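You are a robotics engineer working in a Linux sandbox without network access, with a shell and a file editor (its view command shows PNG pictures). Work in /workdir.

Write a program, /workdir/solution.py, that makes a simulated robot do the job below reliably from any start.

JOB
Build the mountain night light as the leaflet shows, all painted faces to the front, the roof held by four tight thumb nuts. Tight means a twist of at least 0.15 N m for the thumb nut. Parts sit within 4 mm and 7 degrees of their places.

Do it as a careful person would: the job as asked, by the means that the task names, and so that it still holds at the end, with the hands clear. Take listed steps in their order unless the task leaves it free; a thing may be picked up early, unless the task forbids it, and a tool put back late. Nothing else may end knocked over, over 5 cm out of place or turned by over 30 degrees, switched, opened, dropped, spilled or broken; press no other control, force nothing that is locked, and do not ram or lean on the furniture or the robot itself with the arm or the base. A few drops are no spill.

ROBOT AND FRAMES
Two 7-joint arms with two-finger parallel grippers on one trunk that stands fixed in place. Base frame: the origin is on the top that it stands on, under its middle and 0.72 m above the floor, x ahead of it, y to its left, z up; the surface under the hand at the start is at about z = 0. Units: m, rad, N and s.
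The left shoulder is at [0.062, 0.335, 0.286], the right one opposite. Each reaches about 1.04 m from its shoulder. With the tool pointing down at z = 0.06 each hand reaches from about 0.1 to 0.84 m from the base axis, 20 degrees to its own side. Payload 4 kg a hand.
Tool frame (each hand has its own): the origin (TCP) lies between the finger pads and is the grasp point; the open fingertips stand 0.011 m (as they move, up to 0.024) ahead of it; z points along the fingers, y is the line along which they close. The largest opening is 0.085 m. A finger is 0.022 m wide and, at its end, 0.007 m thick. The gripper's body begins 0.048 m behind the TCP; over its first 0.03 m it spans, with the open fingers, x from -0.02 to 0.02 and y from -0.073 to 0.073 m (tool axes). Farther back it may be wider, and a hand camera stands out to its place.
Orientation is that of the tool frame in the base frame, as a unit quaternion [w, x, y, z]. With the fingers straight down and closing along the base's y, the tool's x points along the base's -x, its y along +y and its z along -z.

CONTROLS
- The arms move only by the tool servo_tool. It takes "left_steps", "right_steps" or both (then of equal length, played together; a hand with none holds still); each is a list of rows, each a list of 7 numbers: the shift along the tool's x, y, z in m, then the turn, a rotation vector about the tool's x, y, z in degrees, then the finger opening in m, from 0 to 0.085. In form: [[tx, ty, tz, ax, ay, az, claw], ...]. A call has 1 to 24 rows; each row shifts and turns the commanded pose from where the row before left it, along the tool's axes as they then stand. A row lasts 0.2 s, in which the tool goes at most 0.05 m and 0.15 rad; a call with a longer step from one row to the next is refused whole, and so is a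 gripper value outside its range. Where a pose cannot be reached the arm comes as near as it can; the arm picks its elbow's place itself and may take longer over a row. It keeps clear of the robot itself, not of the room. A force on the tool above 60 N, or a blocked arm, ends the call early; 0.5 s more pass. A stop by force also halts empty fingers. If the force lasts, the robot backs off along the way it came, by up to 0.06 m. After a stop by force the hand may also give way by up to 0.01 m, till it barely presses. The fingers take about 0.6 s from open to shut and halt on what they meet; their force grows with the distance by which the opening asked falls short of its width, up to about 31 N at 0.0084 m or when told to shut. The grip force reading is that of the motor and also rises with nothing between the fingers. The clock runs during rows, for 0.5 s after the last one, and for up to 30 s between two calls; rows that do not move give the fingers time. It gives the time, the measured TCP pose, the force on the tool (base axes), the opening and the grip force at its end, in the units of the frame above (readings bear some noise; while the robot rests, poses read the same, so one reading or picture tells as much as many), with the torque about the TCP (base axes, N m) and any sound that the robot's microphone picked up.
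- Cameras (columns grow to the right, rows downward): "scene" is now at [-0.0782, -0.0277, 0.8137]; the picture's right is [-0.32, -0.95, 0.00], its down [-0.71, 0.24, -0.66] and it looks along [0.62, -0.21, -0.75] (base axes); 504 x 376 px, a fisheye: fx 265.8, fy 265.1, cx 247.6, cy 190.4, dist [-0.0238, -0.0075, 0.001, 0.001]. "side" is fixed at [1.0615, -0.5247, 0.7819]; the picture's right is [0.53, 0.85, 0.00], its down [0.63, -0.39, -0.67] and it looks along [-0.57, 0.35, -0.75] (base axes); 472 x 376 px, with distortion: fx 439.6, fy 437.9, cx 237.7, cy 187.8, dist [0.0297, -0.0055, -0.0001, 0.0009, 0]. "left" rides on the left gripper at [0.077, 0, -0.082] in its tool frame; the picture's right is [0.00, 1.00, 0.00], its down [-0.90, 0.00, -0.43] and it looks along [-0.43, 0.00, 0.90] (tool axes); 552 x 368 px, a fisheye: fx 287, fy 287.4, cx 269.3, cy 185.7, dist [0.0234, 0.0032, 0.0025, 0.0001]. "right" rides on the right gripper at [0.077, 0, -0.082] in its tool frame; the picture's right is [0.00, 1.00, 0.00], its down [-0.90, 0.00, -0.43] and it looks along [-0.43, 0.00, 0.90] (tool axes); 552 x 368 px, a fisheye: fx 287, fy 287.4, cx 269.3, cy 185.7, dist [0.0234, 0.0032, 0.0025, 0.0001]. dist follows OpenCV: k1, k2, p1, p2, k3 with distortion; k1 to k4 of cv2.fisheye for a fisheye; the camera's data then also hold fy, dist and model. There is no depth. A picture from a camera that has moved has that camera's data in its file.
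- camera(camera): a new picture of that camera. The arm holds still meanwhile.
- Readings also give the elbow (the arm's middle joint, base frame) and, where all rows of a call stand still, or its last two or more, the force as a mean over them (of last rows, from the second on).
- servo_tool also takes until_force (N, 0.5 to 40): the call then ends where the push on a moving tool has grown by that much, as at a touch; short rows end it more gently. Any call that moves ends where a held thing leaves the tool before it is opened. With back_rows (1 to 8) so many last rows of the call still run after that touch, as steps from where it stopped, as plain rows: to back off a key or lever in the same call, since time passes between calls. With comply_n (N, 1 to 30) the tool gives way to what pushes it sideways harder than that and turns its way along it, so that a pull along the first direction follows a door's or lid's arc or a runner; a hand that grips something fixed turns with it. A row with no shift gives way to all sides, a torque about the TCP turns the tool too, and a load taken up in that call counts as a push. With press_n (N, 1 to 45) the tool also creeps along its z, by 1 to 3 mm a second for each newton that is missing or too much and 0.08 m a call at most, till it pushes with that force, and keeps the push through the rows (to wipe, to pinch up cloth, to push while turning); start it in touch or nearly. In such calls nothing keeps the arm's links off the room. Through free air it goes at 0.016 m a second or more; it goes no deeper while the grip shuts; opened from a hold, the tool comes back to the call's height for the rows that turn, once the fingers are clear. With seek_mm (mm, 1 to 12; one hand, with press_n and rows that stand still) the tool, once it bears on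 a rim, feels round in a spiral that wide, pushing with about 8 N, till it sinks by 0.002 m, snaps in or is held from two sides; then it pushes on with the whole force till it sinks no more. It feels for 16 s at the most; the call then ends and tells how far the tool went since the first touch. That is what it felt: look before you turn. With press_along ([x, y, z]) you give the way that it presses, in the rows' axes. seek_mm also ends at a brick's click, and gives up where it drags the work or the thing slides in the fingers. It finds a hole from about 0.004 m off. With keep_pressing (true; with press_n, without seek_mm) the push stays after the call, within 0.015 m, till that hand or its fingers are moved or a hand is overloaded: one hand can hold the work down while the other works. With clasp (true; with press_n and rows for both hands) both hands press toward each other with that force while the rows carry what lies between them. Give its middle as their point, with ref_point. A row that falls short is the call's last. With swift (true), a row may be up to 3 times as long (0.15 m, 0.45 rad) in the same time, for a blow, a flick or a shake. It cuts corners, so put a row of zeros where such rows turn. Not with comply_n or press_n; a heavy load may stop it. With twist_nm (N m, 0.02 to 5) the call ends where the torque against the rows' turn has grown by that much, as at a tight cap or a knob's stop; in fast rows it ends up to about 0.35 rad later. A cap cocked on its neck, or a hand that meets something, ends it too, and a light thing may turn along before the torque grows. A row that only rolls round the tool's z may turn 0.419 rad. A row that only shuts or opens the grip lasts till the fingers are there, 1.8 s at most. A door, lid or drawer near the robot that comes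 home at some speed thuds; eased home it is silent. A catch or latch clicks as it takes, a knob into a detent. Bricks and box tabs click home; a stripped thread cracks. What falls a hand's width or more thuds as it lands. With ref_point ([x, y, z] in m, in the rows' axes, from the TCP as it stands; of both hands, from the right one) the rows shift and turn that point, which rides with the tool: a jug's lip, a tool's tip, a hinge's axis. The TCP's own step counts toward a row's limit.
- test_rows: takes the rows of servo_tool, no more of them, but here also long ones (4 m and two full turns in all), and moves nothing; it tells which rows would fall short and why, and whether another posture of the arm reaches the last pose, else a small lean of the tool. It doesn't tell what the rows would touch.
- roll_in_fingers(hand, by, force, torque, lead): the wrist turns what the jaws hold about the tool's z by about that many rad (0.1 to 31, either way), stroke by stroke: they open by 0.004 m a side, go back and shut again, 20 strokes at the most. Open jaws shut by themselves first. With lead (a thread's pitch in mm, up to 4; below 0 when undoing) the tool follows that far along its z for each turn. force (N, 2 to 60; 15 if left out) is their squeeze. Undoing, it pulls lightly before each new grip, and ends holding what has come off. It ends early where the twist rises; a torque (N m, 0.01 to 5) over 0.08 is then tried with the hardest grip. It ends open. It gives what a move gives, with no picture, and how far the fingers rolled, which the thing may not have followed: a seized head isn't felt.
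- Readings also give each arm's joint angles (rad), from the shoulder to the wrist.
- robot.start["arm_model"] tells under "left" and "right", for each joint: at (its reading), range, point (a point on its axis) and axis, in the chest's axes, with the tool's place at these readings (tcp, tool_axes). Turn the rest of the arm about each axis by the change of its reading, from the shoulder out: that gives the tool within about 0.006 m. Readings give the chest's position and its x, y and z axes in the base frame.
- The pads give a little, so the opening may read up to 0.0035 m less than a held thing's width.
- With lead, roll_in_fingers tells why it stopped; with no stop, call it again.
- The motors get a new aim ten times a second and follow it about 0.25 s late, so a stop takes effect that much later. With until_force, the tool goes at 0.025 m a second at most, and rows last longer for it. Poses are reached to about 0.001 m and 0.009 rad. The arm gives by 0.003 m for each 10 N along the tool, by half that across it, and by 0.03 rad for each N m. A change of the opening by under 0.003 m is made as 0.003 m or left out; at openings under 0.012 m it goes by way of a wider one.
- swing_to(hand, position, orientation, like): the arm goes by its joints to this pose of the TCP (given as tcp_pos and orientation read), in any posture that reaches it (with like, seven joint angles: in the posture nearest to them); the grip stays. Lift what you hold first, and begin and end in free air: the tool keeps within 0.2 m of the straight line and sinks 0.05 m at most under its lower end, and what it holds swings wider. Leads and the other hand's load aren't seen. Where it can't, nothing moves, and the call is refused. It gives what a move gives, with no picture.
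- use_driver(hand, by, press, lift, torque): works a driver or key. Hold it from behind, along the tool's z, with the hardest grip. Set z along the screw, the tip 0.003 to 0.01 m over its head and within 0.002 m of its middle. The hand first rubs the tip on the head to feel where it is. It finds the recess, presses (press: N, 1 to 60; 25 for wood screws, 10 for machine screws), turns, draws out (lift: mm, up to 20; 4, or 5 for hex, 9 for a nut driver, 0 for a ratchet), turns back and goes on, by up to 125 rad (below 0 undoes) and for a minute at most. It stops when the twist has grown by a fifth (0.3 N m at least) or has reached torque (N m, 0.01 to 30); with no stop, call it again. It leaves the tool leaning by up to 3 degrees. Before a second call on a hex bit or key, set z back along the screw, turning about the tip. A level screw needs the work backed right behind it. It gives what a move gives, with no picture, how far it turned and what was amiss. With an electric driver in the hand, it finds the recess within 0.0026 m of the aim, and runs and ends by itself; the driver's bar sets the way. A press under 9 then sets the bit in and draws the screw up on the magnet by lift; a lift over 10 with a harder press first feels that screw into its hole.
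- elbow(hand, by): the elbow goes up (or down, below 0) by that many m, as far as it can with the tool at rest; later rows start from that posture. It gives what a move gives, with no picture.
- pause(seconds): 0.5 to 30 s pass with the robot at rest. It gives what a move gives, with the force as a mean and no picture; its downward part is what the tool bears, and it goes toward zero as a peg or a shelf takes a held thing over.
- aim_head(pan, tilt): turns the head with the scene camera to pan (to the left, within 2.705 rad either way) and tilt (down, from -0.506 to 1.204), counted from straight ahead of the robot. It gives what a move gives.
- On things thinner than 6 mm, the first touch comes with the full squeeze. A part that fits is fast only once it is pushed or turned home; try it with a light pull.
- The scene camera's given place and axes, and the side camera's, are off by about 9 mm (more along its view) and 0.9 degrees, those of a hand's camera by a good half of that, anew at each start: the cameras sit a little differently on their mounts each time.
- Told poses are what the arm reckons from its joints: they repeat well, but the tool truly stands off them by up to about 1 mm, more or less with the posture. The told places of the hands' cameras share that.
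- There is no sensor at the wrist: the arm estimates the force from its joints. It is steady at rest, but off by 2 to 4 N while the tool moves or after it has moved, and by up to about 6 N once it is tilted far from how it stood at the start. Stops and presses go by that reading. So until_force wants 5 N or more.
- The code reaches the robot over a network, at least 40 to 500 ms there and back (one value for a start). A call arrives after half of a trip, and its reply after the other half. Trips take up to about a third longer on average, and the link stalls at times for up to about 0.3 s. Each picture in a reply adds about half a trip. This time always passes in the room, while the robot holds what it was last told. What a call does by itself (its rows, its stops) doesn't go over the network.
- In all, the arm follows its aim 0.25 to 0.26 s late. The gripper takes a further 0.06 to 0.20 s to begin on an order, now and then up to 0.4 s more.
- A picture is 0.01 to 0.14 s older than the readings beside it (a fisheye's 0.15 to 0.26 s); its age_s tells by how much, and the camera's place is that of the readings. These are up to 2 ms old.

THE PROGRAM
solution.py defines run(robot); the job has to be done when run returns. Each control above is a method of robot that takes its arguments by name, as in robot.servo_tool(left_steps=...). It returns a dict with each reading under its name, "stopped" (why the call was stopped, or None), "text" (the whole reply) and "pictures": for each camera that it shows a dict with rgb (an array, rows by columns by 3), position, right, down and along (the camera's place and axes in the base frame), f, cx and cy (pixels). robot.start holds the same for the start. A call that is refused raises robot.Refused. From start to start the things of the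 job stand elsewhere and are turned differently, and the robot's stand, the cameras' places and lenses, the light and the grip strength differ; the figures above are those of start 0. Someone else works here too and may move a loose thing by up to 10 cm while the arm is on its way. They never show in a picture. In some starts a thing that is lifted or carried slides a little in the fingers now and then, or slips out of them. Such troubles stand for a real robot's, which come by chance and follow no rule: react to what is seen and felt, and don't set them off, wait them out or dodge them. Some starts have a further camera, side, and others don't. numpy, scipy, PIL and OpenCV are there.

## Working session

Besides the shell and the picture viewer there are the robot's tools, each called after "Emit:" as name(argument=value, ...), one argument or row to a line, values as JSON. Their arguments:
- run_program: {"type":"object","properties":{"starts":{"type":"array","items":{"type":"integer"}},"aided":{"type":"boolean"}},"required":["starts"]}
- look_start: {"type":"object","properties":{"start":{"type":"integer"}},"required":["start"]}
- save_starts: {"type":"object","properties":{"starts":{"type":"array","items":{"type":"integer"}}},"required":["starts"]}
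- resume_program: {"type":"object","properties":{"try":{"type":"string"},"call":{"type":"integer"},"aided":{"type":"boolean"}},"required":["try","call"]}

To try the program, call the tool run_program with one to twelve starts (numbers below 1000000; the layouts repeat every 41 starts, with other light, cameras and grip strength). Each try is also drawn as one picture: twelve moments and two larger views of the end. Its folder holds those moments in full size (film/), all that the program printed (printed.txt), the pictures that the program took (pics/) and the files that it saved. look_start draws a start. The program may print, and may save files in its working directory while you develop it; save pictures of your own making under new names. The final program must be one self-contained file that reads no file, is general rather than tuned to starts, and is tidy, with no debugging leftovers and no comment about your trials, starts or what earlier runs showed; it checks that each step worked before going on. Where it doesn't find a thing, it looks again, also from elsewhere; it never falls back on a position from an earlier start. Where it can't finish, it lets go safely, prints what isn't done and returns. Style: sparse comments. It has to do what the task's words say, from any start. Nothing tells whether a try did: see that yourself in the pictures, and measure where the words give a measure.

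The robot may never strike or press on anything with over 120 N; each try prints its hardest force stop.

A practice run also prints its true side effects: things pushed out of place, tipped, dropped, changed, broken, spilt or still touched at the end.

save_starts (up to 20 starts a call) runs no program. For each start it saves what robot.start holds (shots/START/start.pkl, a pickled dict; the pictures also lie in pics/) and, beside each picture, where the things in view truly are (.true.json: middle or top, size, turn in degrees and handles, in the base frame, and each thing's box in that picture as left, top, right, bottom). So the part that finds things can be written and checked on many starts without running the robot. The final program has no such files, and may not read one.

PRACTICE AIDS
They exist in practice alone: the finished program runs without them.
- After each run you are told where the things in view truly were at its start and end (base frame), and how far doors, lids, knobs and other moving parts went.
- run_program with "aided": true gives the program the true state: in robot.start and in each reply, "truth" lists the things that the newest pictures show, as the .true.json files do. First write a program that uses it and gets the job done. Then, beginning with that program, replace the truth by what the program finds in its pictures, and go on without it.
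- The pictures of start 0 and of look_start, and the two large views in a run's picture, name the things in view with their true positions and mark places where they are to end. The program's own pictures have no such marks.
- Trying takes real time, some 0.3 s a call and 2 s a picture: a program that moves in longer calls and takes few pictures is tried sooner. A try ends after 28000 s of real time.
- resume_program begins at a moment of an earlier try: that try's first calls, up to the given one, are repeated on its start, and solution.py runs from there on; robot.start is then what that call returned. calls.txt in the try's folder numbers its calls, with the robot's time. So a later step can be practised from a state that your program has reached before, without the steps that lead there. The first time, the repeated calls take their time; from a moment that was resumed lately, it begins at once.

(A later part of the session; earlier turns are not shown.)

```bash
cd /workdir && cat src/10_core.py src/20_vision.py
```

```text
"""Builds the mountain night light in the leaflet's order."""
import cv2
import numpy as np
from scipy.ndimage import map_coordinates, maximum_filter
from scipy.optimize import least_squares
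from scipy.spatial.transform import Rotation

MM = 0.001


class Trouble(Exception):
    """A step did not work."""


class Pose:
    def __init__(self, p=(0, 0, 0), R=None):
        self.p = np.array(p, float)
        self.R = np.eye(3) if R is None else np.array(R, float)

    def __mul__(self, other):
        return Pose(self.p + self.R @ other.p, self.R @ other.R)

    def __call__(self, points):
        return np.asarray(points, float) @ self.R.T + self.p

    def inv(self):
        return Pose(-self.R.T @ self.p, self.R.T)

    def raised(self, millimetres):
        return Pose(self.p + [0, 0, millimetres * MM], self.R)

    def at_height(self, z):
        return Pose([self.p[0], self.p[1], z], self.R)

    @property
    def yaw(self):
        return float(np.degrees(np.arctan2(self.R[1, 0], self.R[0, 0])))


def rotvec(R):
    return Rotation.from_matrix(R).as_rotvec()


def place(x=0.0, y=0.0, z=0.0, yaw=0.0, pitch=0.0, roll=0.0):
    """A pose from millimetres and degrees."""
    R = Rotation.from_euler("ZYX", [yaw, pitch, roll], degrees=True).as_matrix()
    return Pose(np.array([x, y, z]) * MM, R)


def nudge(v):
    """A small motion: three shifts in millimetres and a rotation vector in degrees."""
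    return Pose(np.array(v[:3]) * MM, Rotation.from_rotvec(v[3:], degrees=True).as_matrix())


def apart(a, b):
    """The distance in millimetres and the angle in degrees between two poses."""
    return np.linalg.norm(a.p - b.p) / MM, np.degrees(np.linalg.norm(rotvec(a.R.T @ b.R)))


def wrap(angle, period=360.0):
    return (angle + period / 2) % period - period / 2


DOWN = place(roll=180)
TIP = 24.3
WRIST = np.array([0, 0, -0.3095])
NEAREST, FARTHEST = 0.26, 0.72
LENS = Pose([0.077, 0, -0.082], np.array([[0, 1, 0], [-0.9026, 0, -0.4304], [-0.4304, 0, 0.9026]]).T)


class Arm:
    """One arm. Rows are relative to the commanded pose, so that pose is tracked as `aim`."""

    def __init__(self, robot, side):
        self.robot, self.side = robot, side
        model = robot.start["arm_model"][side]
        self.shoulder = np.add(robot.start["chest position"], model["point"][1])
        self.sense = np.sign(np.dot(model["axis"][6], model["tool_axes"][2]))
        self.read(robot.start)
        self.aim, self.claw = self.pose, 0.085
        self.mount = None

    def read(self, reply):
        get = lambda name: reply[f"{self.side}_{name}"]
        w, x, y, z = get("orientation")
        self.pose = Pose(get("tcp_pos"), Rotation.from_quat([x, y, z, w]).as_matrix())
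        self.force = np.array(get("wrist_force"))
        self.joints = np.array(get("joint angles"))
        self.width = get("gripper_width") / MM
        self.reply = reply
        return reply

    def settle(self):
        self.read(self.robot.pause(seconds=0.5))
        self.aim = self.pose

    def strain(self, pose):
        """By how many millimetres a pose lies outside the arm's easy reach."""
        span = np.linalg.norm(pose(WRIST) - self.shoulder)
        return max(NEAREST - span, span - FARTHEST, 0.0) / MM

    def within_reach(self, pose):
        way = pose(WRIST) - self.shoulder
        span = np.clip(np.linalg.norm(way), NEAREST, FARTHEST)
        stretch = np.sqrt(span ** 2 - way[2] ** 2) / np.hypot(*way[:2]) - 1
        return Pose(pose.p + way * [stretch, stretch, 0], pose.R)

    def turn_to(self, goal):
        """The turn about the vertical to a goal, the way round that the wrist allows, and the wrist's angle there."""
        here, there = (np.degrees(np.arctan2(*(pose(WRIST) - self.shoulder)[1::-1])) for pose in (self.aim, goal))
        turn = wrap(goal.yaw - self.aim.yaw)
        joint = np.degrees(self.joints[6]) - self.sense * (turn - wrap(there - here))
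        return turn + self.sense * (joint - wrap(joint)), wrap(joint)

    def rows_to(self, goal, step=40.0, turn=8.0):
        start = self.aim
        spin = rotvec(start.R.T @ goal.R)
        distance, angle = apart(start, goal)
        n = max(1, int(np.ceil(max(distance / step, angle / turn) - 1e-6)))
        rows = []
        for i in range(n):
            R = start.R @ Rotation.from_rotvec(spin * i / n).as_matrix()
            rows.append([*(R.T @ (goal.p - start.p) / n), *np.degrees(spin / n), self.claw])
        self.aim = goal
        return rows

    def send(self, rows, **options):
        """Plays rows and tells why they were stopped, if they were."""
        for i in range(0, len(rows), 24):
            steps = [[float(v) for v in row] for row in rows[i:i + 24]]
            stopped = self.read(self.robot.servo_tool(**{f"{self.side}_steps": steps}, **options))["stopped"]
            if stopped:
                self.aim = self.pose
                return stopped
        return None

    def move(self, *goals, step=40.0, turn=8.0, **options):
        return self.send([row for goal in goals for row in self.rows_to(goal, step, turn)], **options)

    def travel(self, goal, height):
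        """Rises to `height` and goes to a pose, or as near over it as that height and the reach allow."""
        start = self.within_reach(self.aim.at_height(max(height * MM, self.aim.p[2])))
        end = self.within_reach(goal.at_height(max(height * MM, goal.p[2])))
        turn = self.turn_to(end)[0]
        lean = rotvec((place(yaw=turn).R @ start.R).T @ end.R)
        way = [Pose(start.p + (end.p - start.p) * s,
                    place(yaw=turn * s).R @ start.R @ Rotation.from_rotvec(lean * s).as_matrix())
               for s in np.linspace(0, 1, 2 + int(abs(turn) / 90))]
        if self.move(*[pose for pose in way if max(apart(pose, self.aim)) > 0.01] or [end]):
            raise Trouble("the arm was stopped on its way")

    def still(self, count=1):
        return [[0, 0, 0, 0, 0, 0, self.claw]] * count

    def jaws(self, opening):
        self.claw = opening * MM
        return self.send(self.still(3))

    def seek(self, radius, force=8):
        down = [float(v) for v in -self.aim.R[2]]
        self.send(self.still(5), press_n=force, seek_mm=radius, press_along=down)
        self.aim = self.pose

    def look(self):
        self.settle()
        shot = Shot(self.robot.camera(camera=self.side)["pictures"][self.side], self.mount or Pose(), self.width)
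        self.aim = self.pose = shot.tool
        return shot


WARM = (1.0, 0.0, -0.6)
LIGHT = (0.5, 0.4, 0.1)
BLUE = (0.0, 0.2, 0.8)


def unit(v):
    return v / np.maximum(np.linalg.norm(v, axis=-1, keepdims=True), 1e-12)


class Box:
    """Something that hides what lies behind it; its corners are in millimetres."""

    def __init__(self, pose, low, high):
        self.pose, self.low, self.high = pose, np.array(low) * MM, np.array(high) * MM

    def hides(self, eye, points):
        back = self.pose.inv()
        start = back(eye)
        way = back(points) - start
        way[abs(way) < 1e-12] = 1e-12
        a, b = (self.low - start) / way, (self.high - start) / way
        enter, leave = np.minimum(a, b).max(1), np.maximum(a, b).min(1)
        return (enter < leave) & (enter < 1) & (leave > 0)


class Shot:
    """A picture from a hand camera, whose true place differs from the told one by `mount`."""

    def __init__(self, picture, mount, opening):
        axes = Rotation.from_matrix(np.array([picture["right"], picture["down"], picture["along"]]).T)
        self.told = Pose(picture["position"], axes.as_matrix())
        self.eye = self.told * mount
        self.tool = self.told * Pose(LENS.p, Rotation.from_matrix(LENS.R).as_matrix()).inv()
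        self.rgb = np.asarray(picture["rgb"], np.float32)
        self.focal = np.array([picture["f"], picture.get("fy", picture["f"])])
        self.centre = np.array([picture["cx"], picture["cy"]])
        self.dist = np.array(picture.get("dist", np.zeros(4)), float)
        self.opening = opening
        self.channels = {}
        self.blockers = self.fingers()

    def fingers(self):
        half = self.opening / 2
        tip = 11.0 + 57.15 * (np.sqrt(1 - ((half - 5.7) / 57.15) ** 2) - 0.762)
        boxes = [Box(self.tool, (-22, -76, -80), (22, 76, -40))]
        for side in (self.tool, self.tool * place(yaw=180)):
            boxes += [Box(side, (-12.5, half - 1, tip - 40), (12.5, half + 15, tip + 1.5)),
                      Box(side, (-21, half - 1, -60), (21, half + 34, tip - 36)),
                      Box(side, (-15, half + 20, -60), (15, 76, tip - 46))]
        return boxes

    def channel(self, mix):
        if mix not in self.channels:
            self.channels[mix] = self.rgb @ np.array(mix, np.float32)
        return self.channels[mix]

    def project(self, points, eye=None):
        eye = eye or self.eye
        q = (points - eye.p) @ eye.R
        r = np.hypot(q[..., 0], q[..., 1])
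        theta = np.arctan2(r, q[..., 2])
        t, k = theta * theta, self.dist
        scale = theta * (1 + t * (k[0] + t * (k[1] + t * (k[2] + t * k[3])))) / np.maximum(r, 1e-12)
        return q[..., :2] * scale[..., None] * self.focal + self.centre

    def sees(self, points, blockers=()):
        uv = self.project(points)
        height, width = self.rgb.shape[:2]
        ok = (uv > 4).all(1) & (uv < [width - 5, height - 5]).all(1)
        for box in [*self.blockers, *blockers]:
            ok &= ~box.hides(self.eye.p, points)
        return ok

    def sample(self, mix, uv):
        return map_coordinates(self.channel(mix), [uv[..., 1], uv[..., 0]], order=1, mode="nearest")

    def colours(self, points):
        uv = self.project(points)
        return np.stack([self.sample(tuple(row), uv) for row in np.eye(3)], -1)


class Edges:
    """Points on a thing's edges, with the direction along each edge and the one in which `mix` grows."""

    def __init__(self, mix, points, along, up, reach):
        self.mix, self.points, self.along, self.up, self.reach = mix, points, along, up, reach


def rectangle(mix, x, y, z, length, width, dark=False, spacing=2.0, margin=1.3):
    points, along, up = [], [], []
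    for normal, depth, span in (((1, 0), length, width), ((-1, 0), length, width),
                                ((0, 1), width, length), ((0, -1), width, length)):
        n = np.array([*normal, 0.0])
        t = np.array([-n[1], n[0], 0.0])
        count = max(2, int((span - 2 * margin) / spacing))
        for s in np.linspace(margin - span / 2, span / 2 - margin, count):
            points.append(np.array([x, y, z]) + n * depth / 2 + t * s)
            along.append(t)
            up.append(n if dark else -n)
    return Edges(mix, np.array(points) * MM, np.array(along), np.array(up), min(length, width))


def circle(mix, x, y, z, diameter, dark=False, count=24):
    a = np.arange(count) * 2 * np.pi / count
    n = np.c_[np.cos(a), np.sin(a), 0 * a]
    points = np.array([x, y, z]) + n * diameter / 2
    return Edges(mix, points * MM, np.c_[-n[:, 1], n[:, 0], 0 * a], n if dark else -n, diameter)


class Match:
    """Where the edges of a model were found in one shot."""

    def __init__(self, shot, model, pose, reach, blockers=(), contrast=9.0):
        self.shot = shot
        parts = []
        for index, edges in enumerate(model):
            world = pose(edges.points)
            seen = shot.sees(world, blockers)
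            if not seen.any():
                continue
            world = world[seen]
            uv = shot.project(world)
            along = unit(shot.project(world + edges.along[seen] @ pose.R.T * 1e-4) - uv)
            up = shot.project(world + edges.up[seen] @ pose.R.T * 1e-4) - uv
            normal = np.c_[along[:, 1], -along[:, 0]]
            normal *= np.sign((normal * up).sum(1))[:, None]
            steps = np.arange(-reach - 1.25, reach + 1.3, 0.25)
            line = uv[:, None] + normal[:, None] * steps[None, :, None]
            profile = sum(shot.sample(edges.mix, line + d * along[:, None]) for d in (-0.7, 0.0, 0.7)) / 3
            rise, offsets = profile[:, 6:] - profile[:, :-6], steps[3:-3]
            peak = (rise * np.exp(-0.5 * (offsets / (1.2 * reach)) ** 2)).argmax(1).clip(2, len(offsets) - 3)
            row = np.arange(len(peak))
            for _ in range(2):
                peak = (peak + np.sign(rise[row, peak + 1] - rise[row, peak - 1]).astype(int)
                        * (np.maximum(rise[row, peak + 1], rise[row, peak - 1]) > rise[row, peak])
                        ).clip(2, len(offsets) - 3)
            a, b, c = rise[row, peak - 2], rise[row, peak], rise[row, peak + 2]
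            offset = offsets[peak] + 0.5 * np.clip(0.5 * (a - c) / np.minimum(a - 2 * b + c, -1e-6), -1, 1)
            found = (b > contrast) & (abs(offset) < reach - 0.1)
            parts.append((edges.points[seen], uv + normal * offset[:, None], normal, found, np.full(len(uv), index)))
        if not parts:
            parts = [(np.zeros((0, 3)), np.zeros((0, 2)), np.zeros((0, 2)), np.zeros(0, bool), np.zeros(0, int))]
        points, uv, normal, found, group = (np.concatenate(column) for column in zip(*parts))
        self.expected = np.bincount(group, minlength=len(model))
        self.points, self.uv, self.normal, self.group = points[found], uv[found], normal[found], group[found]

    def errors(self, pose, eye=None):
        return ((self.shot.project(pose(self.points), eye) - self.uv) * self.normal).sum(1)


class Fit:
    """The pose that lays a model on its edges. `freedom` is the doubt about each of nudge()'s six numbers."""

    def __init__(self, shots, model, guess, freedom, blockers=(), reaches=(4, 2.5, 1.8)):
        free = np.flatnonzero(freedom)
        doubt = np.array(freedom, float)[free]
        x = np.zeros(len(free) + len(model))

        def pose_of(x):
            v = np.zeros(6)
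            v[free] = x[:len(free)]
            return guess * nudge(v)

        def errors(x):
            pose = pose_of(x)
            return np.concatenate([m.errors(pose) - x[len(free):][m.group] for m in matches])

        for reach in reaches:
            matches = [Match(shot, model, pose_of(x), reach, blockers) for shot in shots]
            for _ in range(3):
                e = errors(x)
                weight = 1 / (1 + (e / (0.25 * reach)) ** 2) / 0.4 ** 2
                slope = np.array([(errors(x + d) - e) / 0.01 for d in np.eye(len(x))[:len(free)] * 0.01]).T
                groups = np.concatenate([m.group for m in matches])
                J = np.c_[slope.reshape(len(e), len(free)), -np.eye(len(model))[groups]]
                prior = np.r_[doubt, np.full(len(model), 0.15)] ** -2.0
                normal = J.T @ (J * weight[:, None]) + np.diag(prior)
                x = x - np.linalg.solve(normal, J.T @ (weight * e) + prior * x)
        self.pose, self.matches = pose_of(x), matches
        self.spread = np.zeros(6)
        self.spread[free] = np.sqrt(np.diag(np.linalg.inv(normal)))[:len(free)]
        self.good = np.bincount(groups[abs(errors(x)) < 0.8], minlength=len(model))
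        self.expected = sum(m.expected for m in matches)
        self.share = self.good.sum() / max(self.expected.sum(), 1)


def candidates(shots, model, around, radius, yaws, count=3, blockers=(), cell=1.5):
    """The best upright poses of a model within `radius` mm of `around`, by the slopes of its level edges."""
    size = max(np.linalg.norm(edges.points[:, :2], axis=1).max() for edges in model) / MM
    border = int(size / cell) + 3
    half = int(radius / cell) + border
    ticks = np.arange(-half, half + 1) * cell * MM
    x, y = np.meshgrid(ticks, ticks)
    layers = {}
    for edges in model:
        layers.setdefault((edges.mix, round(edges.points[0, 2], 4)), []).append(edges)
    slopes = {}
    for mix, z in layers:
        points = around(np.c_[x.ravel(), y.ravel(), np.full(x.size, z)])
        total, seen = np.zeros((2, *x.shape), np.float32), np.zeros(x.shape, np.float32)
        for shot in shots:
            visible = shot.sees(points, blockers).reshape(x.shape)
            flat = cv2.GaussianBlur(shot.sample(mix, shot.project(points)).reshape(x.shape), (0, 0), 0.7)
            slope = np.array([cv2.Sobel(flat, cv2.CV_32F, 1, 0), cv2.Sobel(flat, cv2.CV_32F, 0, 1)]) / 8
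            total += slope / (np.hypot(*slope) + 5.0) * visible
            seen += visible
        slopes[mix, z] = total / np.maximum(seen, max(1.0, len(shots) / 2))
    scores = []
    for yaw in yaws:
        R = place(yaw=yaw).R
        score = 0
        for key, group in layers.items():
            spot = np.rint(np.concatenate([e.points for e in group]) @ R.T / (cell * MM)).astype(int) + border
            up = np.concatenate([e.up for e in group]) @ R.T
            for axis in (0, 1):
                kernel = np.zeros((2 * border + 1,) * 2, np.float32)
                np.add.at(kernel, (spot[:, 1], spot[:, 0]), up[:, axis])
                score = score + cv2.matchTemplate(slopes[key][axis], kernel, cv2.TM_CCORR)
        scores.append(score / sum(len(edges.points) for edges in model))
    best, which = np.max(scores, 0), np.argmax(scores, 0)
    peaks = np.argwhere(best == maximum_filter(best, size=int(8 / cell) * 2 + 1))
    peaks = sorted(peaks, key=lambda ij: -best[ij[0], ij[1]])[:count]
    middle = half - border
    return [(best[i, j], around * place((j - middle) * cell, (i - middle) * cell, 0, yaws[which[i, j]]))
            for i, j in peaks]


def calibrate(shots, model, guesses, height):
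    """Finds the camera's place on its mount and the model's pose from shots taken with the wrist turned."""
    start = place(*guesses[0].p[:2] / MM, height, guesses[0].yaw)
    doubt = np.r_[6, 6, 6, 0.6, 0.6, 0.6, 50, 50, 0.5, 10, 0.5, np.tile([0.3] * 3 + [0.05] * 3, len(shots))]

    def unpack(x):
        mount = nudge(x[:6])
        eyes = [shot.told * mount * nudge(v) for shot, v in zip(shots, x[11:].reshape(-1, 6))]
        return mount, start * place(*x[6:10]), eyes

    def residuals(x):
        _, pose, eyes = unpack(x)
        return np.concatenate([(m.errors(pose, eye) - x[10]) / 0.4 for m, eye in zip(matches, eyes)] + [x / doubt])

    matches = [Match(shot, model, guess, 2.0) for shot, guess in zip(shots, guesses)]
    x = least_squares(residuals, np.zeros(len(doubt)), x_scale=doubt, max_nfev=6).x
    for _ in range(2):
        _, pose, eyes = unpack(x)
        for shot, eye in zip(shots, eyes):
            shot.eye = eye
        matches = [Match(shot, model, pose, 1.8) for shot in shots]
        x = least_squares(residuals, x, x_scale=doubt, loss="soft_l1", max_nfev=8).x
    mount, pose, _ = unpack(x)
    for shot in shots:
        shot.eye = shot.told * mount
    return mount, pose, float(np.median(abs(residuals(x)))) * 0.4
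```

```bash
cd /workdir && cat src/30_kit.py
```

```text
# The kit, in millimetres. Each thing's frame has x along its length, y to the back and z up.
MAT_TOP, RACK_TOP, BASE_TOP = 8.0, 20.0, 34.0
TAB, SHEET = 12.0, 4.0
ROD_TOP = 116.0
PILLAR, NUT, ROOF = 100.0, 13.5, 5.0
RODS = [(-78, 58), (78, 58), (-78, -58), (78, -58)]
SLOTS = {"title plate": (0, -60, 50, 3.6), "pine": (-42, -39, 11, 3.6), "tent": (0, -39, 16, 3.6),
         "cabin": (40, -39, 20, 3.6), "forest": (0, -18, 62, 3.6), "hill": (0, 2, 74, 3.6),
         "mountain": (0, 22, 86, 3.6), "light bar": (0, 40.5, 90.5, 15.4), "sky": (0, 59, 98, 3.6),
         "left screen": (-78, 0, 3.6, 56), "right screen": (78, 0, 3.6, 56)}


def base_model(filled=(), rim=True):
    slots = [rectangle(LIGHT, x, y, 0, a, b, dark=True) for name, (x, y, a, b) in SLOTS.items() if name not in filled]
    return slots + ([rectangle(WARM, 0, 0, 0, 180, 140, spacing=3.0, margin=4.0)] if rim else [])


class Thing:
    """Something that is found by the edges on its top. It looks the same after a turn of `symmetry` degrees."""

    def __init__(self, name, model, top, symmetry, pose=None):
        self.name, self.model, self.top, self.symmetry, self.pose = name, model, top, symmetry, pose
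        self.load = {}

    def blockers(self, pose):
        return [Box(pose * place_, low, high) for place_, low, high in self.load.values()]


class Sheet:
    """A part with a tab. Its frame lies in the middle of its shoulder."""

    def __init__(self, name, rack, stall, outline, grip, leans):
        self.name, self.rack, self.stall = name, rack, place(*stall)
        self.outline, self.grip, self.leans = np.array(outline, float), grip, leans
        x, y, length, width = SLOTS[name]
        self.slot = place(x, y, yaw=0 if length > width else 90)
        half, self.height = self.outline.max(0)
        self.box = (-half, -SHEET, -TAB), (half, SHEET, self.height)


ANY = (0, 4, -4, 8, -8, 12, -12, 16, 20)
SCREEN = [(-45, 98), (45, 98)]
SHEETS = {sheet.name: sheet for sheet in (
    Sheet("title plate", "panel rack", (0, -113), [(-50, 16), (50, 16)], (18, 5.5), (14,)),
    Sheet("pine", "figure rack", (-60, 0), [(-9, 10), (0, 42), (9, 10)], (0, 20), (0,)),
    Sheet("tent", "figure rack", (-2, 0), [(-14, 4), (0, 30), (14, 4)], (0, 14), (6,)),
    Sheet("cabin", "figure rack", (58, 0), [(-12, 19), (0, 31), (12, 19)], (0, 16), (0,)),
    Sheet("forest", "panel rack", (0, -76), [(-64, 16), (-62, 16), (-51, 46), (-41, 16), (-31, 38), (-23, 16),
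                                             (41, 16), (50, 42), (59, 16), (64, 16)], (-21, 6), ANY),
    Sheet("hill", "panel rack", (0, -39), [(-64, 24), (-42, 38), (-16, 30), (30, 56), (64, 30)], (15, 30), ANY),
    Sheet("mountain", "panel rack", (0, -2), [(-64, 45), (-26, 80), (4, 53), (25, 63), (64, 35)], (-24, 58), ANY),
    Sheet("sky", "panel rack", (0, 35), [(-64, 98), (64, 98)], (0, 74), ANY),
    Sheet("left screen", "panel rack", (0, 74), SCREEN, (0, 76), ANY),
    Sheet("right screen", "panel rack", (0, 113), SCREEN, (0, 76), ANY))}


def new_things():
    holes = [circle(WARM, x, y, 0, 7.2, dark=True, count=12) for x, y in RODS]
    lights = [circle(BLUE, x, 0, 0, 6, dark=True, count=10) for x in (-34, -17, 0, 17, 34)]
    things = {thing.name: thing for thing in (
        Thing("base", base_model(), BASE_TOP, 360),
        Thing("panel rack", [rectangle(WARM, 0, 0, 0, 130.5, 256, spacing=3.0, margin=3.0)], RACK_TOP, 180),
        Thing("figure rack", [rectangle(WARM, 0, 0, 0, 164, 28, margin=2.0)], RACK_TOP, 180),
        Thing("light bar", [rectangle(BLUE, 0, 0, 0, 89.5, 15, margin=2.5), *lights], MAT_TOP + 26, 180),
        Thing("pillar", [circle(LIGHT, 0, 0, 0, 7.0, dark=True, count=16), circle(WARM, 0, 0, 0, 16)],
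              MAT_TOP + PILLAR, 0),
        Thing("roof", [rectangle(WARM, 0, 0, 0, 180, 140, spacing=3.0, margin=4.0), *holes,
                       rectangle(LIGHT, 0, 0, 22, 70, 14, margin=3.0)], RACK_TOP + ROOF, 180),
        Thing("nut", [circle(WARM, 0, 0, 0, 6.5, dark=True, count=16), circle(WARM, 0, 0, 0, 23.4, count=32)],
              MAT_TOP + NUT, 0))}
    for sheet in SHEETS.values():
        things[sheet.rack].load[sheet.name] = (sheet.stall, *sheet.box)
    return things


def grip(x=0.0, z=0.0, lean=0.0, yaw=0.0):
    """The tool's pose on a part, with the fingertips at x, z. A positive lean raises the camera."""
    return place(x, 0, z, yaw, -lean) * DOWN * place(z=-TIP)


def rod_gap(tool):
    """The least gap between the rods and the camera or the box opposite it, for a tool pose in the base's frame."""
    points = tool.inv()(np.array([(x, y, z) for x, y in RODS for z in range(53, int(ROD_TOP), 6)]) * MM) / MM
    boxes = ((37, -19, -135), (97, 19, -80)), ((-56, -25, -135), (-37, 25, -80)), ((-38, -38, -200), (38, 38, -98))
    return min(np.linalg.norm(points - np.clip(points, low, high), axis=1).min() for low, high in boxes) - 3
```

```bash
cd /workdir && cat src/40_job.py
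```

```text
TRAVEL = 200.0
SIGHT = Pose(LENS.p).inv()


class Builder:
    def __init__(self, robot):
        self.robot = robot
        self.things = new_things()
        self.base = self.things["base"]
        self.arm, self.idle = Arm(robot, "right"), Arm(robot, "left")
        self.held = None
        self.survey = []
        self.spots = {}

    # Looking

    def park(self, arm):
        arm.travel(Pose([0.3, 0.56 * np.sign(arm.shoulder[1]), 0.4], arm.aim.R), 400)

    def use(self, arm):
        if arm is not self.arm:
            self.park(self.arm)
            self.arm, self.idle = arm, self.arm
            arm.travel(self.base.pose * DOWN, 360)
        if arm.mount is None:
            self.calibrate()

    def view(self, spot, height, leans=ANY):
        """A tool pose with the camera `height` millimetres over a spot, heading as the spot does."""
        poses = [spot * place(z=height, pitch=-lean) * DOWN * SIGHT for lean in leans]
        return min(poses, key=self.arm.strain)

    def look_from(self, pose):
        self.arm.travel(pose, TRAVEL)
        if self.arm.aim.p[2] > pose.p[2] + MM:
            self.arm.move(self.arm.within_reach(pose))
        return self.arm.look()

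    def find_base(self):
        for x, y, yaw in ((480, -100, 0), (420, -250, 0), (420, 20, 30), (340, -100, 0), (600, -120, 0)):
            spot = place(x, y, BASE_TOP, yaw)
            shot = self.look_from(self.view(spot, 400, (15, 20, 25)))
            for _, guess in candidates([shot], self.base.model, spot, 220, np.arange(0, 360, 3.0)):
                fit = Fit([shot], self.base.model, guess, (4, 4, 6, 1, 1, 3))
                if fit.share > 0.7 and fit.expected.sum() > 400:
                    self.base.pose = place(*fit.pose.p[:2] / MM, BASE_TOP, fit.pose.yaw)
                    return
        raise Trouble("the base is not in sight")

    def calibrate(self):
        middle = self.base.pose.yaw + self.arm.sense * self.arm.turn_to(self.base.pose * DOWN)[1]
        shots, guesses = [], []
        for yaw, lean, swing, height in ((0, 0, -14, 290), (-90, 10, -10, 250), (-45, -12, -30, 250),
                                         (45, 20, 10, 250), (90, 10, -10, 250)):
            spot = place(*self.base.pose.p / MM, middle + yaw)
            shot = self.look_from(self.view(spot * place(-height * np.tan(np.radians(swing))), height, (lean,)))
            for _, guess in candidates([shot], self.base.model, self.base.pose, 130, np.arange(-45, 46, 3.0), 1):
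                fit = Fit([shot], self.base.model, guess, (4, 4, 6, 1, 1, 3))
                if fit.share > 0.6:
                    shots.append(shot)
                    guesses.append(fit.pose)
        self.arm.mount, self.base.pose, error = calibrate(shots, self.base.model, guesses, BASE_TOP)
        log("calibrated", self.arm.side, len(shots), error, show(self.arm.mount), show(self.base.pose))

    def prepare(self):
        self.park(self.idle)
        self.find_base()
        corners = [self.base.pose * place(x, y) * grip() for x in (-260, 300) for y in (-130, 110)]
        self.use(min((self.arm, self.idle), key=lambda arm: sum(map(arm.strain, corners))))
        self.look_round()

    def look_round(self):
        self.survey = [self.look_from(self.view(self.base.pose * place(x), 330, (15, 20, 25))) for x in (-210, 0, 200)]

    def search(self, thing, shots, around, radius, count=1):
        yaws = np.arange(-thing.symmetry / 2, thing.symmetry / 2, 3.0) if thing.symmetry else [0.0]
        found = []
        for _, guess in candidates(shots, thing.model, around.at_height(thing.top * MM), radius, yaws, count + 2):
            fit = Fit(shots, thing.model, guess, (3, 3, 0, 0, 0, 3 * bool(thing.symmetry)), thing.blockers(guess))
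            log("  search", thing.name, _, show(self.base.pose.inv() * fit.pose), fit.share, fit.expected.sum())
            if fit.share > 0.6:
                found.append(fit.pose)
        return found[:count]

    def refit(self, thing, shot):
        blockers = thing.blockers(thing.pose)
        if self.held:
            blockers.append(Box(shot.tool * self.held[0].inv(), *self.held[1]))
        fit = Fit([shot], thing.model, thing.pose, (2, 2, 0.5, 0, 0, 1.0 * bool(thing.symmetry)), blockers)
        log("  refit", thing.name, show(thing.pose.inv() * fit.pose), fit.share, fit.expected.sum(), fit.spread)
        if fit.share < 0.55:
            return False
        thing.pose = fit.pose
        return True

    def spot(self, thing):
        if thing.pose is None:
            thing.pose = self.search(thing, self.survey, self.base.pose, 380)[0]
        return thing.pose

    def locate(self, thing, over, height):
        if not self.refit(thing, self.look_from(self.view(self.spot(thing) * over, height))):
            raise Trouble(f"the {thing.name} is not where it was")

    # Handling

    def choose(self, grips, poses, seat):
        """Takes up the arm and the grip that reach all the poses most easily and keep clear of the rods."""
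        def cost(choice):
            arm, hold = choice
            strain = max(arm.strain(pose * hold) for pose in [*poses, self.base.pose * seat])
            twist = max(abs(arm.turn_to(pose * hold)[1]) for pose in [*poses, self.base.pose * seat])
            return strain + 3 * max(0.0, 5 - rod_gap(seat * hold)) + max(0.0, twist - 160) / 10 + 3 * (arm is self.idle)
        arm, hold = min(((arm, hold) for arm in (self.arm, self.idle) for hold in grips), key=cost)
        log("  chose", arm.side, show(hold), cost((arm, hold)), "rod gap", rod_gap(seat * hold))
        self.use(arm)
        return hold

    def take(self, source, hold, opening, clear):
        arm, pose = self.arm, source * hold
        arm.claw = opening * MM
        arm.travel(pose, min(pose.p[2] / MM + clear, TRAVEL))
        arm.move(pose.raised(clear))
        arm.aim = arm.pose
        if arm.move(pose, step=5, until_force=8):
            raise Trouble("the fingers met something")
        arm.jaws(0)
        arm.aim = arm.pose
        x, y, z = (source.inv() * arm.pose).p - hold.p
        log("  gripped", np.array([x, y, z]) / MM, show(pose.inv() * arm.pose), arm.width, arm.reply[f"{arm.side}_grasp_force"], arm.force)
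        tilt = rotvec(hold.R.T @ source.R.T @ arm.pose.R)[1]
        return Pose(hold.p + [x, 0, z], hold.R) * place(pitch=np.degrees(tilt))

    def height_over(self, seat):
        return (self.arm.pose.p[2] - seat.p[2]) / MM

    def enter(self, seat, depth):
        """Lowers the held part past a rim that it would meet `depth` mm over its seat; gives the seat as felt."""
        arm = self.arm
        arm.move(seat.raised(depth + 6), step=5)
        arm.aim = arm.pose
        arm.move(seat.raised(depth + 2), step=5)
        log("  before", (arm.pose.p - seat.p) / MM @ self.base.pose.R)
        arm.aim = arm.pose
        stopped = arm.move(seat.raised(depth - 5), step=1, until_force=5)
        log("  entry", bool(stopped), (arm.pose.p - seat.p) / MM @ self.base.pose.R, show(seat.inv() * arm.pose)[3:], arm.force)
        if stopped:
            arm.seek(3)
            log("  seek", arm.reply["stopped"], (arm.pose.p - seat.p) / MM @ self.base.pose.R, show(seat.inv() * arm.pose)[3:])
            seat = Pose([*arm.pose.p[:2], seat.p[2]], seat.R)
        return seat

    def set_down(self, seat):
        arm = self.arm
        stopped = arm.move(seat.raised(-4), step=1, until_force=6)
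        log("  home", bool(stopped), (arm.pose.p - seat.p) / MM @ self.base.pose.R, show(seat.inv() * arm.pose)[3:], arm.force)

    def bring(self, seat, hold, hang, depth):
        """Carries the held part over its seat on the base and gives the tool's pose with the part home."""
        arm = self.arm
        arm.travel(self.base.pose * seat * hold, BASE_TOP + ROD_TOP + 15 + hang + hold.p[2] / MM)
        self.refit(self.base, arm.look())
        hover = (self.base.pose * seat * hold).raised(depth + 12)
        if arm.aim.p[2] > hover.p[2] + 20 * MM:
            arm.move(hover, step=20)
            self.refit(self.base, arm.look())
        return self.base.pose * seat * hold

    def set_sheet(self, name):
        sheet, arm = SHEETS[name], self.arm
        rack = self.things[sheet.rack]
        x, z = sheet.grip
        mirror = -1 if name == "title plate" else 1
        grips = [grip(x * side, z, lean, yaw) for yaw, side in ((0, 1), (180, mirror)) for lean in sheet.leans]
        slot = sheet.slot
        if "screen" in name:
            slot = min((slot, slot * place(yaw=180)), key=lambda s: abs(arm.turn_to(self.base.pose * s * DOWN)[1]))
        hold = self.choose(grips, [self.spot(rack) * sheet.stall], slot)
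        arm = self.arm
        over = place(45, np.clip(sheet.stall.p[1] / MM, -70, 70)) if sheet.rack == "panel rack" else place(55)
        self.locate(rack, over, 270)
        hold = self.take(rack.pose * sheet.stall, hold, 14, sheet.height - z + 15)
        del rack.load[name]
        self.held = hold, sheet.box
        arm.move(arm.aim.raised(TAB + 10), step=8)
        self.set_down(self.enter(self.bring(slot, hold, TAB, TAB), TAB))
        arm.jaws(12)
        self.held = None
        self.base.load[name] = (slot, *sheet.box)
        self.base.model = base_model(self.base.load)
        arm.move(arm.aim.raised(sheet.height - z + 10), step=10)
        self.refit(self.base, arm.look())
        arm.travel(arm.aim, TRAVEL)

    def set_bar(self):
        bar = self.things["light bar"]
        x, y, _, _ = SLOTS["light bar"]
        slot = place(x, y - 7.7, -0.5, roll=-DEV.get("tilt", 16)) * place(0, 7.5, 26)
        hold = self.choose([grip(8, -9, lean) for lean in (8, 12)], [self.spot(bar)], slot)
        arm = self.arm
        self.locate(bar, place(20), 260)
        hold = self.take(bar.pose, hold, 26, 22)
        self.held = hold, ((-45, -8, -26), (45, 8, 0))
        arm.move(arm.aim.raised(40), step=10)
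        back = place(y=25) * slot
        self.bring(back, hold, 30, 0)
        seat = self.base.pose * slot * hold
        arm.move(seat.raised(9), step=5)
        arm.look()
        stopped = arm.move(seat.raised(-2), step=1, until_force=5)
        log("  entry", bool(stopped), (arm.pose.p - seat.p) / MM @ self.base.pose.R, show(seat.inv() * arm.pose)[3:], arm.force)
        arm.look()
        arm.jaws(arm.width + 4)
        arm.look()
        self.held = None
        arm.move(arm.aim * place(z=-16), step=3)
        self.base.load["light bar"] = (place(x, y), (-45, -8, 0), (45, 8, 18))
        self.base.model = base_model(self.base.load)
        self.refit(self.base, arm.look())
        arm.move(arm.aim * place(z=-70), step=20)
        self.locate(self.base, place(40, y), 260)

    def nearest(self, name):
        if name not in self.spots:
            self.spots[name] = self.search(self.things[name], self.survey, self.base.pose, 380, 4)
        spots = self.spots[name]
        spots.sort(key=lambda pose: np.linalg.norm(pose.p - self.base.pose.p))
        self.things[name].pose = spots.pop(0)
        return self.things[name]

    def set_pillar(self, rod):
        pillar = self.nearest("pillar")
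        seat = place(*rod, PILLAR)
        hold = self.choose([grip(0, -18, lean) for lean in ANY], [pillar.pose, pillar.pose.raised(30)], seat.raised(20))
        arm = self.arm
        self.locate(pillar, place(), 190)
        hold = self.take(pillar.pose, hold, 28, 30)
        self.held = hold, ((-8, -8, -PILLAR), (8, 8, 0))
        arm.move(arm.aim.raised(30), step=10)
        goal = self.enter(self.bring(seat, hold, PILLAR, ROD_TOP), ROD_TOP)
        stopped = arm.move(goal.raised(23), step=5, until_force=8)
        log("  down", bool(stopped), (arm.pose.p - goal.p) / MM @ self.base.pose.R, arm.force)
        arm.jaws(26)
        self.held = None
        self.base.load[rod] = (seat, (-8, -8, -PILLAR), (8, 8, 0))
        arm.travel(arm.aim, TRAVEL)
        arm.look()

    def set_roof(self):
        roof = self.things["roof"]
        seat = place(z=PILLAR + ROOF)
        hold = self.choose([grip(0, 5, lean) for lean in ANY], [self.spot(roof), roof.pose.raised(150)], seat)
        arm = self.arm
        self.locate(self.base, place(60), 290)
        self.locate(roof, place(60), 260)
        hold = self.take(roof.pose, hold, 26, 30)
        arm.move(arm.aim.raised(30), step=10)
        goal = self.base.pose * seat * hold
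        arm.travel(goal, goal.p[2] / MM + 32)
        shot = arm.look()
        fit = Fit([shot], roof.model[:5], shot.tool * hold.inv(), (2, 2, 2, 2, 2, 2))
        log("  in hand", show(hold * shot.tool.inv() * fit.pose), fit.share, fit.expected, fit.spread)
        self.set_down(self.enter(goal, ROD_TOP - PILLAR))
        arm.jaws(26)
        arm.move(arm.aim.raised(30), step=10)
        roof.pose = self.base.pose * seat
        self.locate(roof, place(60), 190)

    def set_nut(self, rod):
        nut, roof = self.nearest("nut"), self.things["roof"]
        seat = place(*rod, PILLAR + ROOF + NUT)
        hold = self.choose([grip(0, 2.5 - NUT, 0)], [nut.pose], seat)
        arm = self.arm
        self.locate(nut, place(), 270)
        self.locate(nut, place(), 150)
        hold = self.take(nut.pose, hold, 36, 22)
        arm.move(arm.aim.raised(30), step=10)
        goal = roof.pose * place(*rod, NUT) * hold
        arm.travel(goal, goal.p[2] / MM + 30)
        self.refit(roof, arm.look())
        goal = roof.pose * place(*rod, NUT) * hold
        arm.move(goal.raised(16), step=5)
        arm.aim = arm.pose
        stopped = arm.move(goal.raised(-2), step=1, until_force=5)
        log("  touch", bool(stopped), (arm.pose.p - goal.p) / MM @ self.base.pose.R, arm.force)
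        arm.look()

    def steps(self):
        yield "prepare", self.prepare
        for name in ("title plate", "pine", "tent", "cabin", "forest", "hill", "mountain"):
            yield name, lambda: self.set_sheet(name)
        yield "light bar", self.set_bar
        for name in ("sky", "left screen", "right screen"):
            yield name, lambda: self.set_sheet(name)
        for i, rod in enumerate(RODS):
            yield f"pillar {i + 1}", lambda: self.set_pillar(rod)
        yield "roof", self.set_roof
        for i, rod in enumerate(RODS):
            yield f"nut {i + 1}", lambda: self.set_nut(rod)
```

View /workdir/start0/pics/000_scene.png

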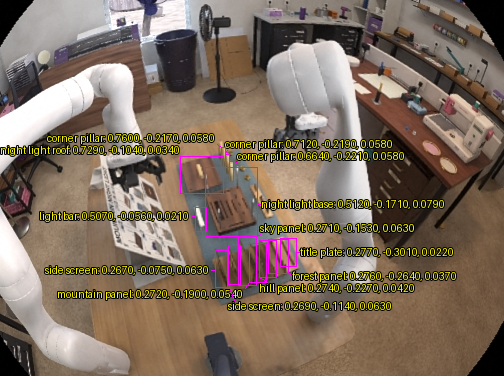

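```bash
cd /workdir && ls runs/007_start7 runs/007_start7/film runs/007_start7/pics | head -120; tail -30 runs/007_start7/printed.txt; cat src/explore_lib.py | head -60
```

```text
runs/007_start7:
calls.txt
film
film.png
pics
printed.txt
solution.py
state_cabin.pkl
state_forest.pkl
state_hill.pkl
state_left_screen.pkl
state_light_bar.pkl
state_mountain.pkl
state_pillar_1.pkl
state_pillar_2.pkl
state_pillar_3.pkl
state_pillar_4.pkl
state_pine.pkl
state_prepare.pkl
state_right_screen.pkl
state_sky.pkl
state_tent.pkl
state_title_plate.pkl
trace.txt

runs/007_start7/film:
00_0s.png
01_25s.png
02_50s.png
03_88s.png
04_113s.png
05_142s.png
06_177s.png
07_221s.png
08_273s.png
09_389s.png
10_483s.png
11_585s.png

runs/007_start7/pics:
000_left.json
000_left.png
000_right.json
000_right.png
000_scene.json
000_scene.png
000_side.json
000_side.png
009_right.json
009_right.png
016_left.json
016_left.png
021_left.json
021_left.png
025_left.json
025_left.png
030_left.json
030_left.png
035_left.json
035_left.png
039_left.json
039_left.png
043_left.json
043_left.png
046_left.json
046_left.png
050_left.json
050_left.png
060_left.json
060_left.png
064_left.json
064_left.png
074_left.json
074_left.png
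079_left.json
079_left.png
089_left.json
089_left.png
093_left.json
093_left.png
102_left.json
102_left.png
107_left.json
107_left.png
116_left.json
116_left.png
120_left.json
120_left.png
129_left.json
129_left.png
133_left.json
133_left.png
143_left.json
143_left.png
146_left.json
146_left.png
155_left.json
155_left.png
160_left.json
160_left.png
169_left.json
169_left.png
172_left.json
172_left.png
181_left.json
181_left.png
185_left.json
185_left.png
194_left.json
194_left.png
198_left.json
198_left.png
206_left.json
206_left.png
211_left.json
211_left.png
220_left.json
220_left.png
223_left.json
223_left.png
[353 581s]   chose left [  0.    0.    6.3   0.    0.  180. ] 0.0 rod gap 97.37
[356 585s]   refit pillar [0. 0. 0. 0. 0. 0.] 0.0 40 [2.  2.  0.5 0.  0.  0. ]
Traceback (most recent call last):
  File "solution.py", line 875, in run
    dump_state(b,name); log('==',name); step()
                                        ~~~~^^
  File "solution.py", line 808, in <lambda>
    yield f"pillar {i + 1}", lambda: self.set_pillar(rod)
                                     ~~~~~~~~~~~~~~~^^^^^
  File "solution.py", line 748, in set_pillar
    self.locate(pillar, place(), 190)
    ~~~~~~~~~~~^^^^^^^^^^^^^^^^^^^^^^
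  File "solution.py", line 615, in locate
    raise Trouble(f"the {thing.name} is not where it was")
<run_path>.Trouble: the pillar is not where it was
Traceback (most recent call last):
  File "solution.py", line 875, in run
    dump_state(b,name); log('==',name); step()
                                        ~~~~^^
  File "solution.py", line 808, in <lambda>
    yield f"pillar {i + 1}", lambda: self.set_pillar(rod)
                                     ~~~~~~~~~~~~~~~^^^^^
  File "solution.py", line 748, in set_pillar
    self.locate(pillar, place(), 190)
    ~~~~~~~~~~~^^^^^^^^^^^^^^^^^^^^^^
  File "solution.py", line 615, in locate
    raise Trouble(f"the {thing.name} is not where it was")
<run_path>.Trouble: the pillar is not where it was

[356 585s] real 1380.25
import numpy as np, pickle, time, os
from scipy.spatial.transform import Rotation as Rot
def quat_mat(q): return Rot.from_quat([q[1],q[2],q[3],q[0]]).as_matrix()
def rz(a): return Rot.from_euler('z',a,degrees=True).as_matrix()
def rx(a): return Rot.from_euler('x',a,degrees=True).as_matrix()
def ry(a): return Rot.from_euler('y',a,degrees=True).as_matrix()
DOWN=np.diag([1.,-1,-1])
CAM=np.array([0.077,0,-0.082])
class Hand:
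    def __init__(s,robot,name):
        s.robot,s.name=robot,name; s.take(robot.start); s.claw=0.085; s.sync()
    def sync(s): s.cp,s.cR=s.p.copy(),s.R.copy(); s.n=0
    def take(s,r):
        s.r=r; n=s.name
        s.p=np.array(r[n+'_tcp_pos']); s.R=quat_mat(r[n+'_orientation']); s.q=np.array(r[n+'_joint angles'])
        s.F=np.array(r[n+'_wrist_force']); s.w=r[n+'_gripper_width']
    def settle(s):
        s.take(s.robot.pause(seconds=0.5)); s.n+=1; g=1/min(s.n,5)
        e=s.p-s.cp; s.cp=s.cp+g*e; er=Rot.from_matrix(s.R@s.cR.T).as_rotvec(); s.cR=Rot.from_rotvec(g*er).as_matrix()@s.cR
        print('  settle',(e*1000).round(2),np.degrees(er).round(2),s.F,s.w)
    def rows(s,p,R,claw,step=0.04,turn=0.14):
        p0,R0=s.cp,s.cR
        rv=Rot.from_matrix(R0.T@R).as_rotvec()
        n=max(1,int(np.ceil(max(np.linalg.norm(p-p0)/step,np.linalg.norm(rv)/turn))))
        out=[]
        for i in range(n):
            Ri=R0@Rot.from_rotvec(rv*i/n).as_matrix()
            out.append([*map(float,Ri.T@(p-p0)/n),*map(float,np.degrees(rv/n)),float(claw)])
        s.cp,s.cR=p,R
        return out
    def send(s,rows,**k):
        for i in range(0,len(rows),24):
            r=s.robot.servo_tool(**{s.name+'_steps':rows[i:i+24]},**k); s.take(r)
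            if r['stopped']: print('STOPPED',r['stopped']); s.sync(); break
        return r
    def go(s,p,R=None,claw=None,step=0.04,**k):
        if claw is not None: s.claw=claw
        R=s.cR if R is None else R; p=np.array(p,float)
        r=s.send(s.rows(p,R,s.claw,step),**k)
        print(s.name,'go',p.round(4),'err',((s.p-p)*1000).round(2),'ang',np.degrees(Rot.from_matrix(s.R@R.T).as_rotvec()).round(2),'q',s.q,'F',s.F,'w',s.w,'t',r['t'])
        if np.linalg.norm(s.p-p)>0.005: s.sync()
        return r
    def roll(s,a):
        n=int(np.ceil(abs(a)/0.4)); s.cR=s.cR@rz(np.degrees(a))
        return s.send([[0,0,0,0,0,float(np.degrees(a/n)),s.claw]]*n)
```

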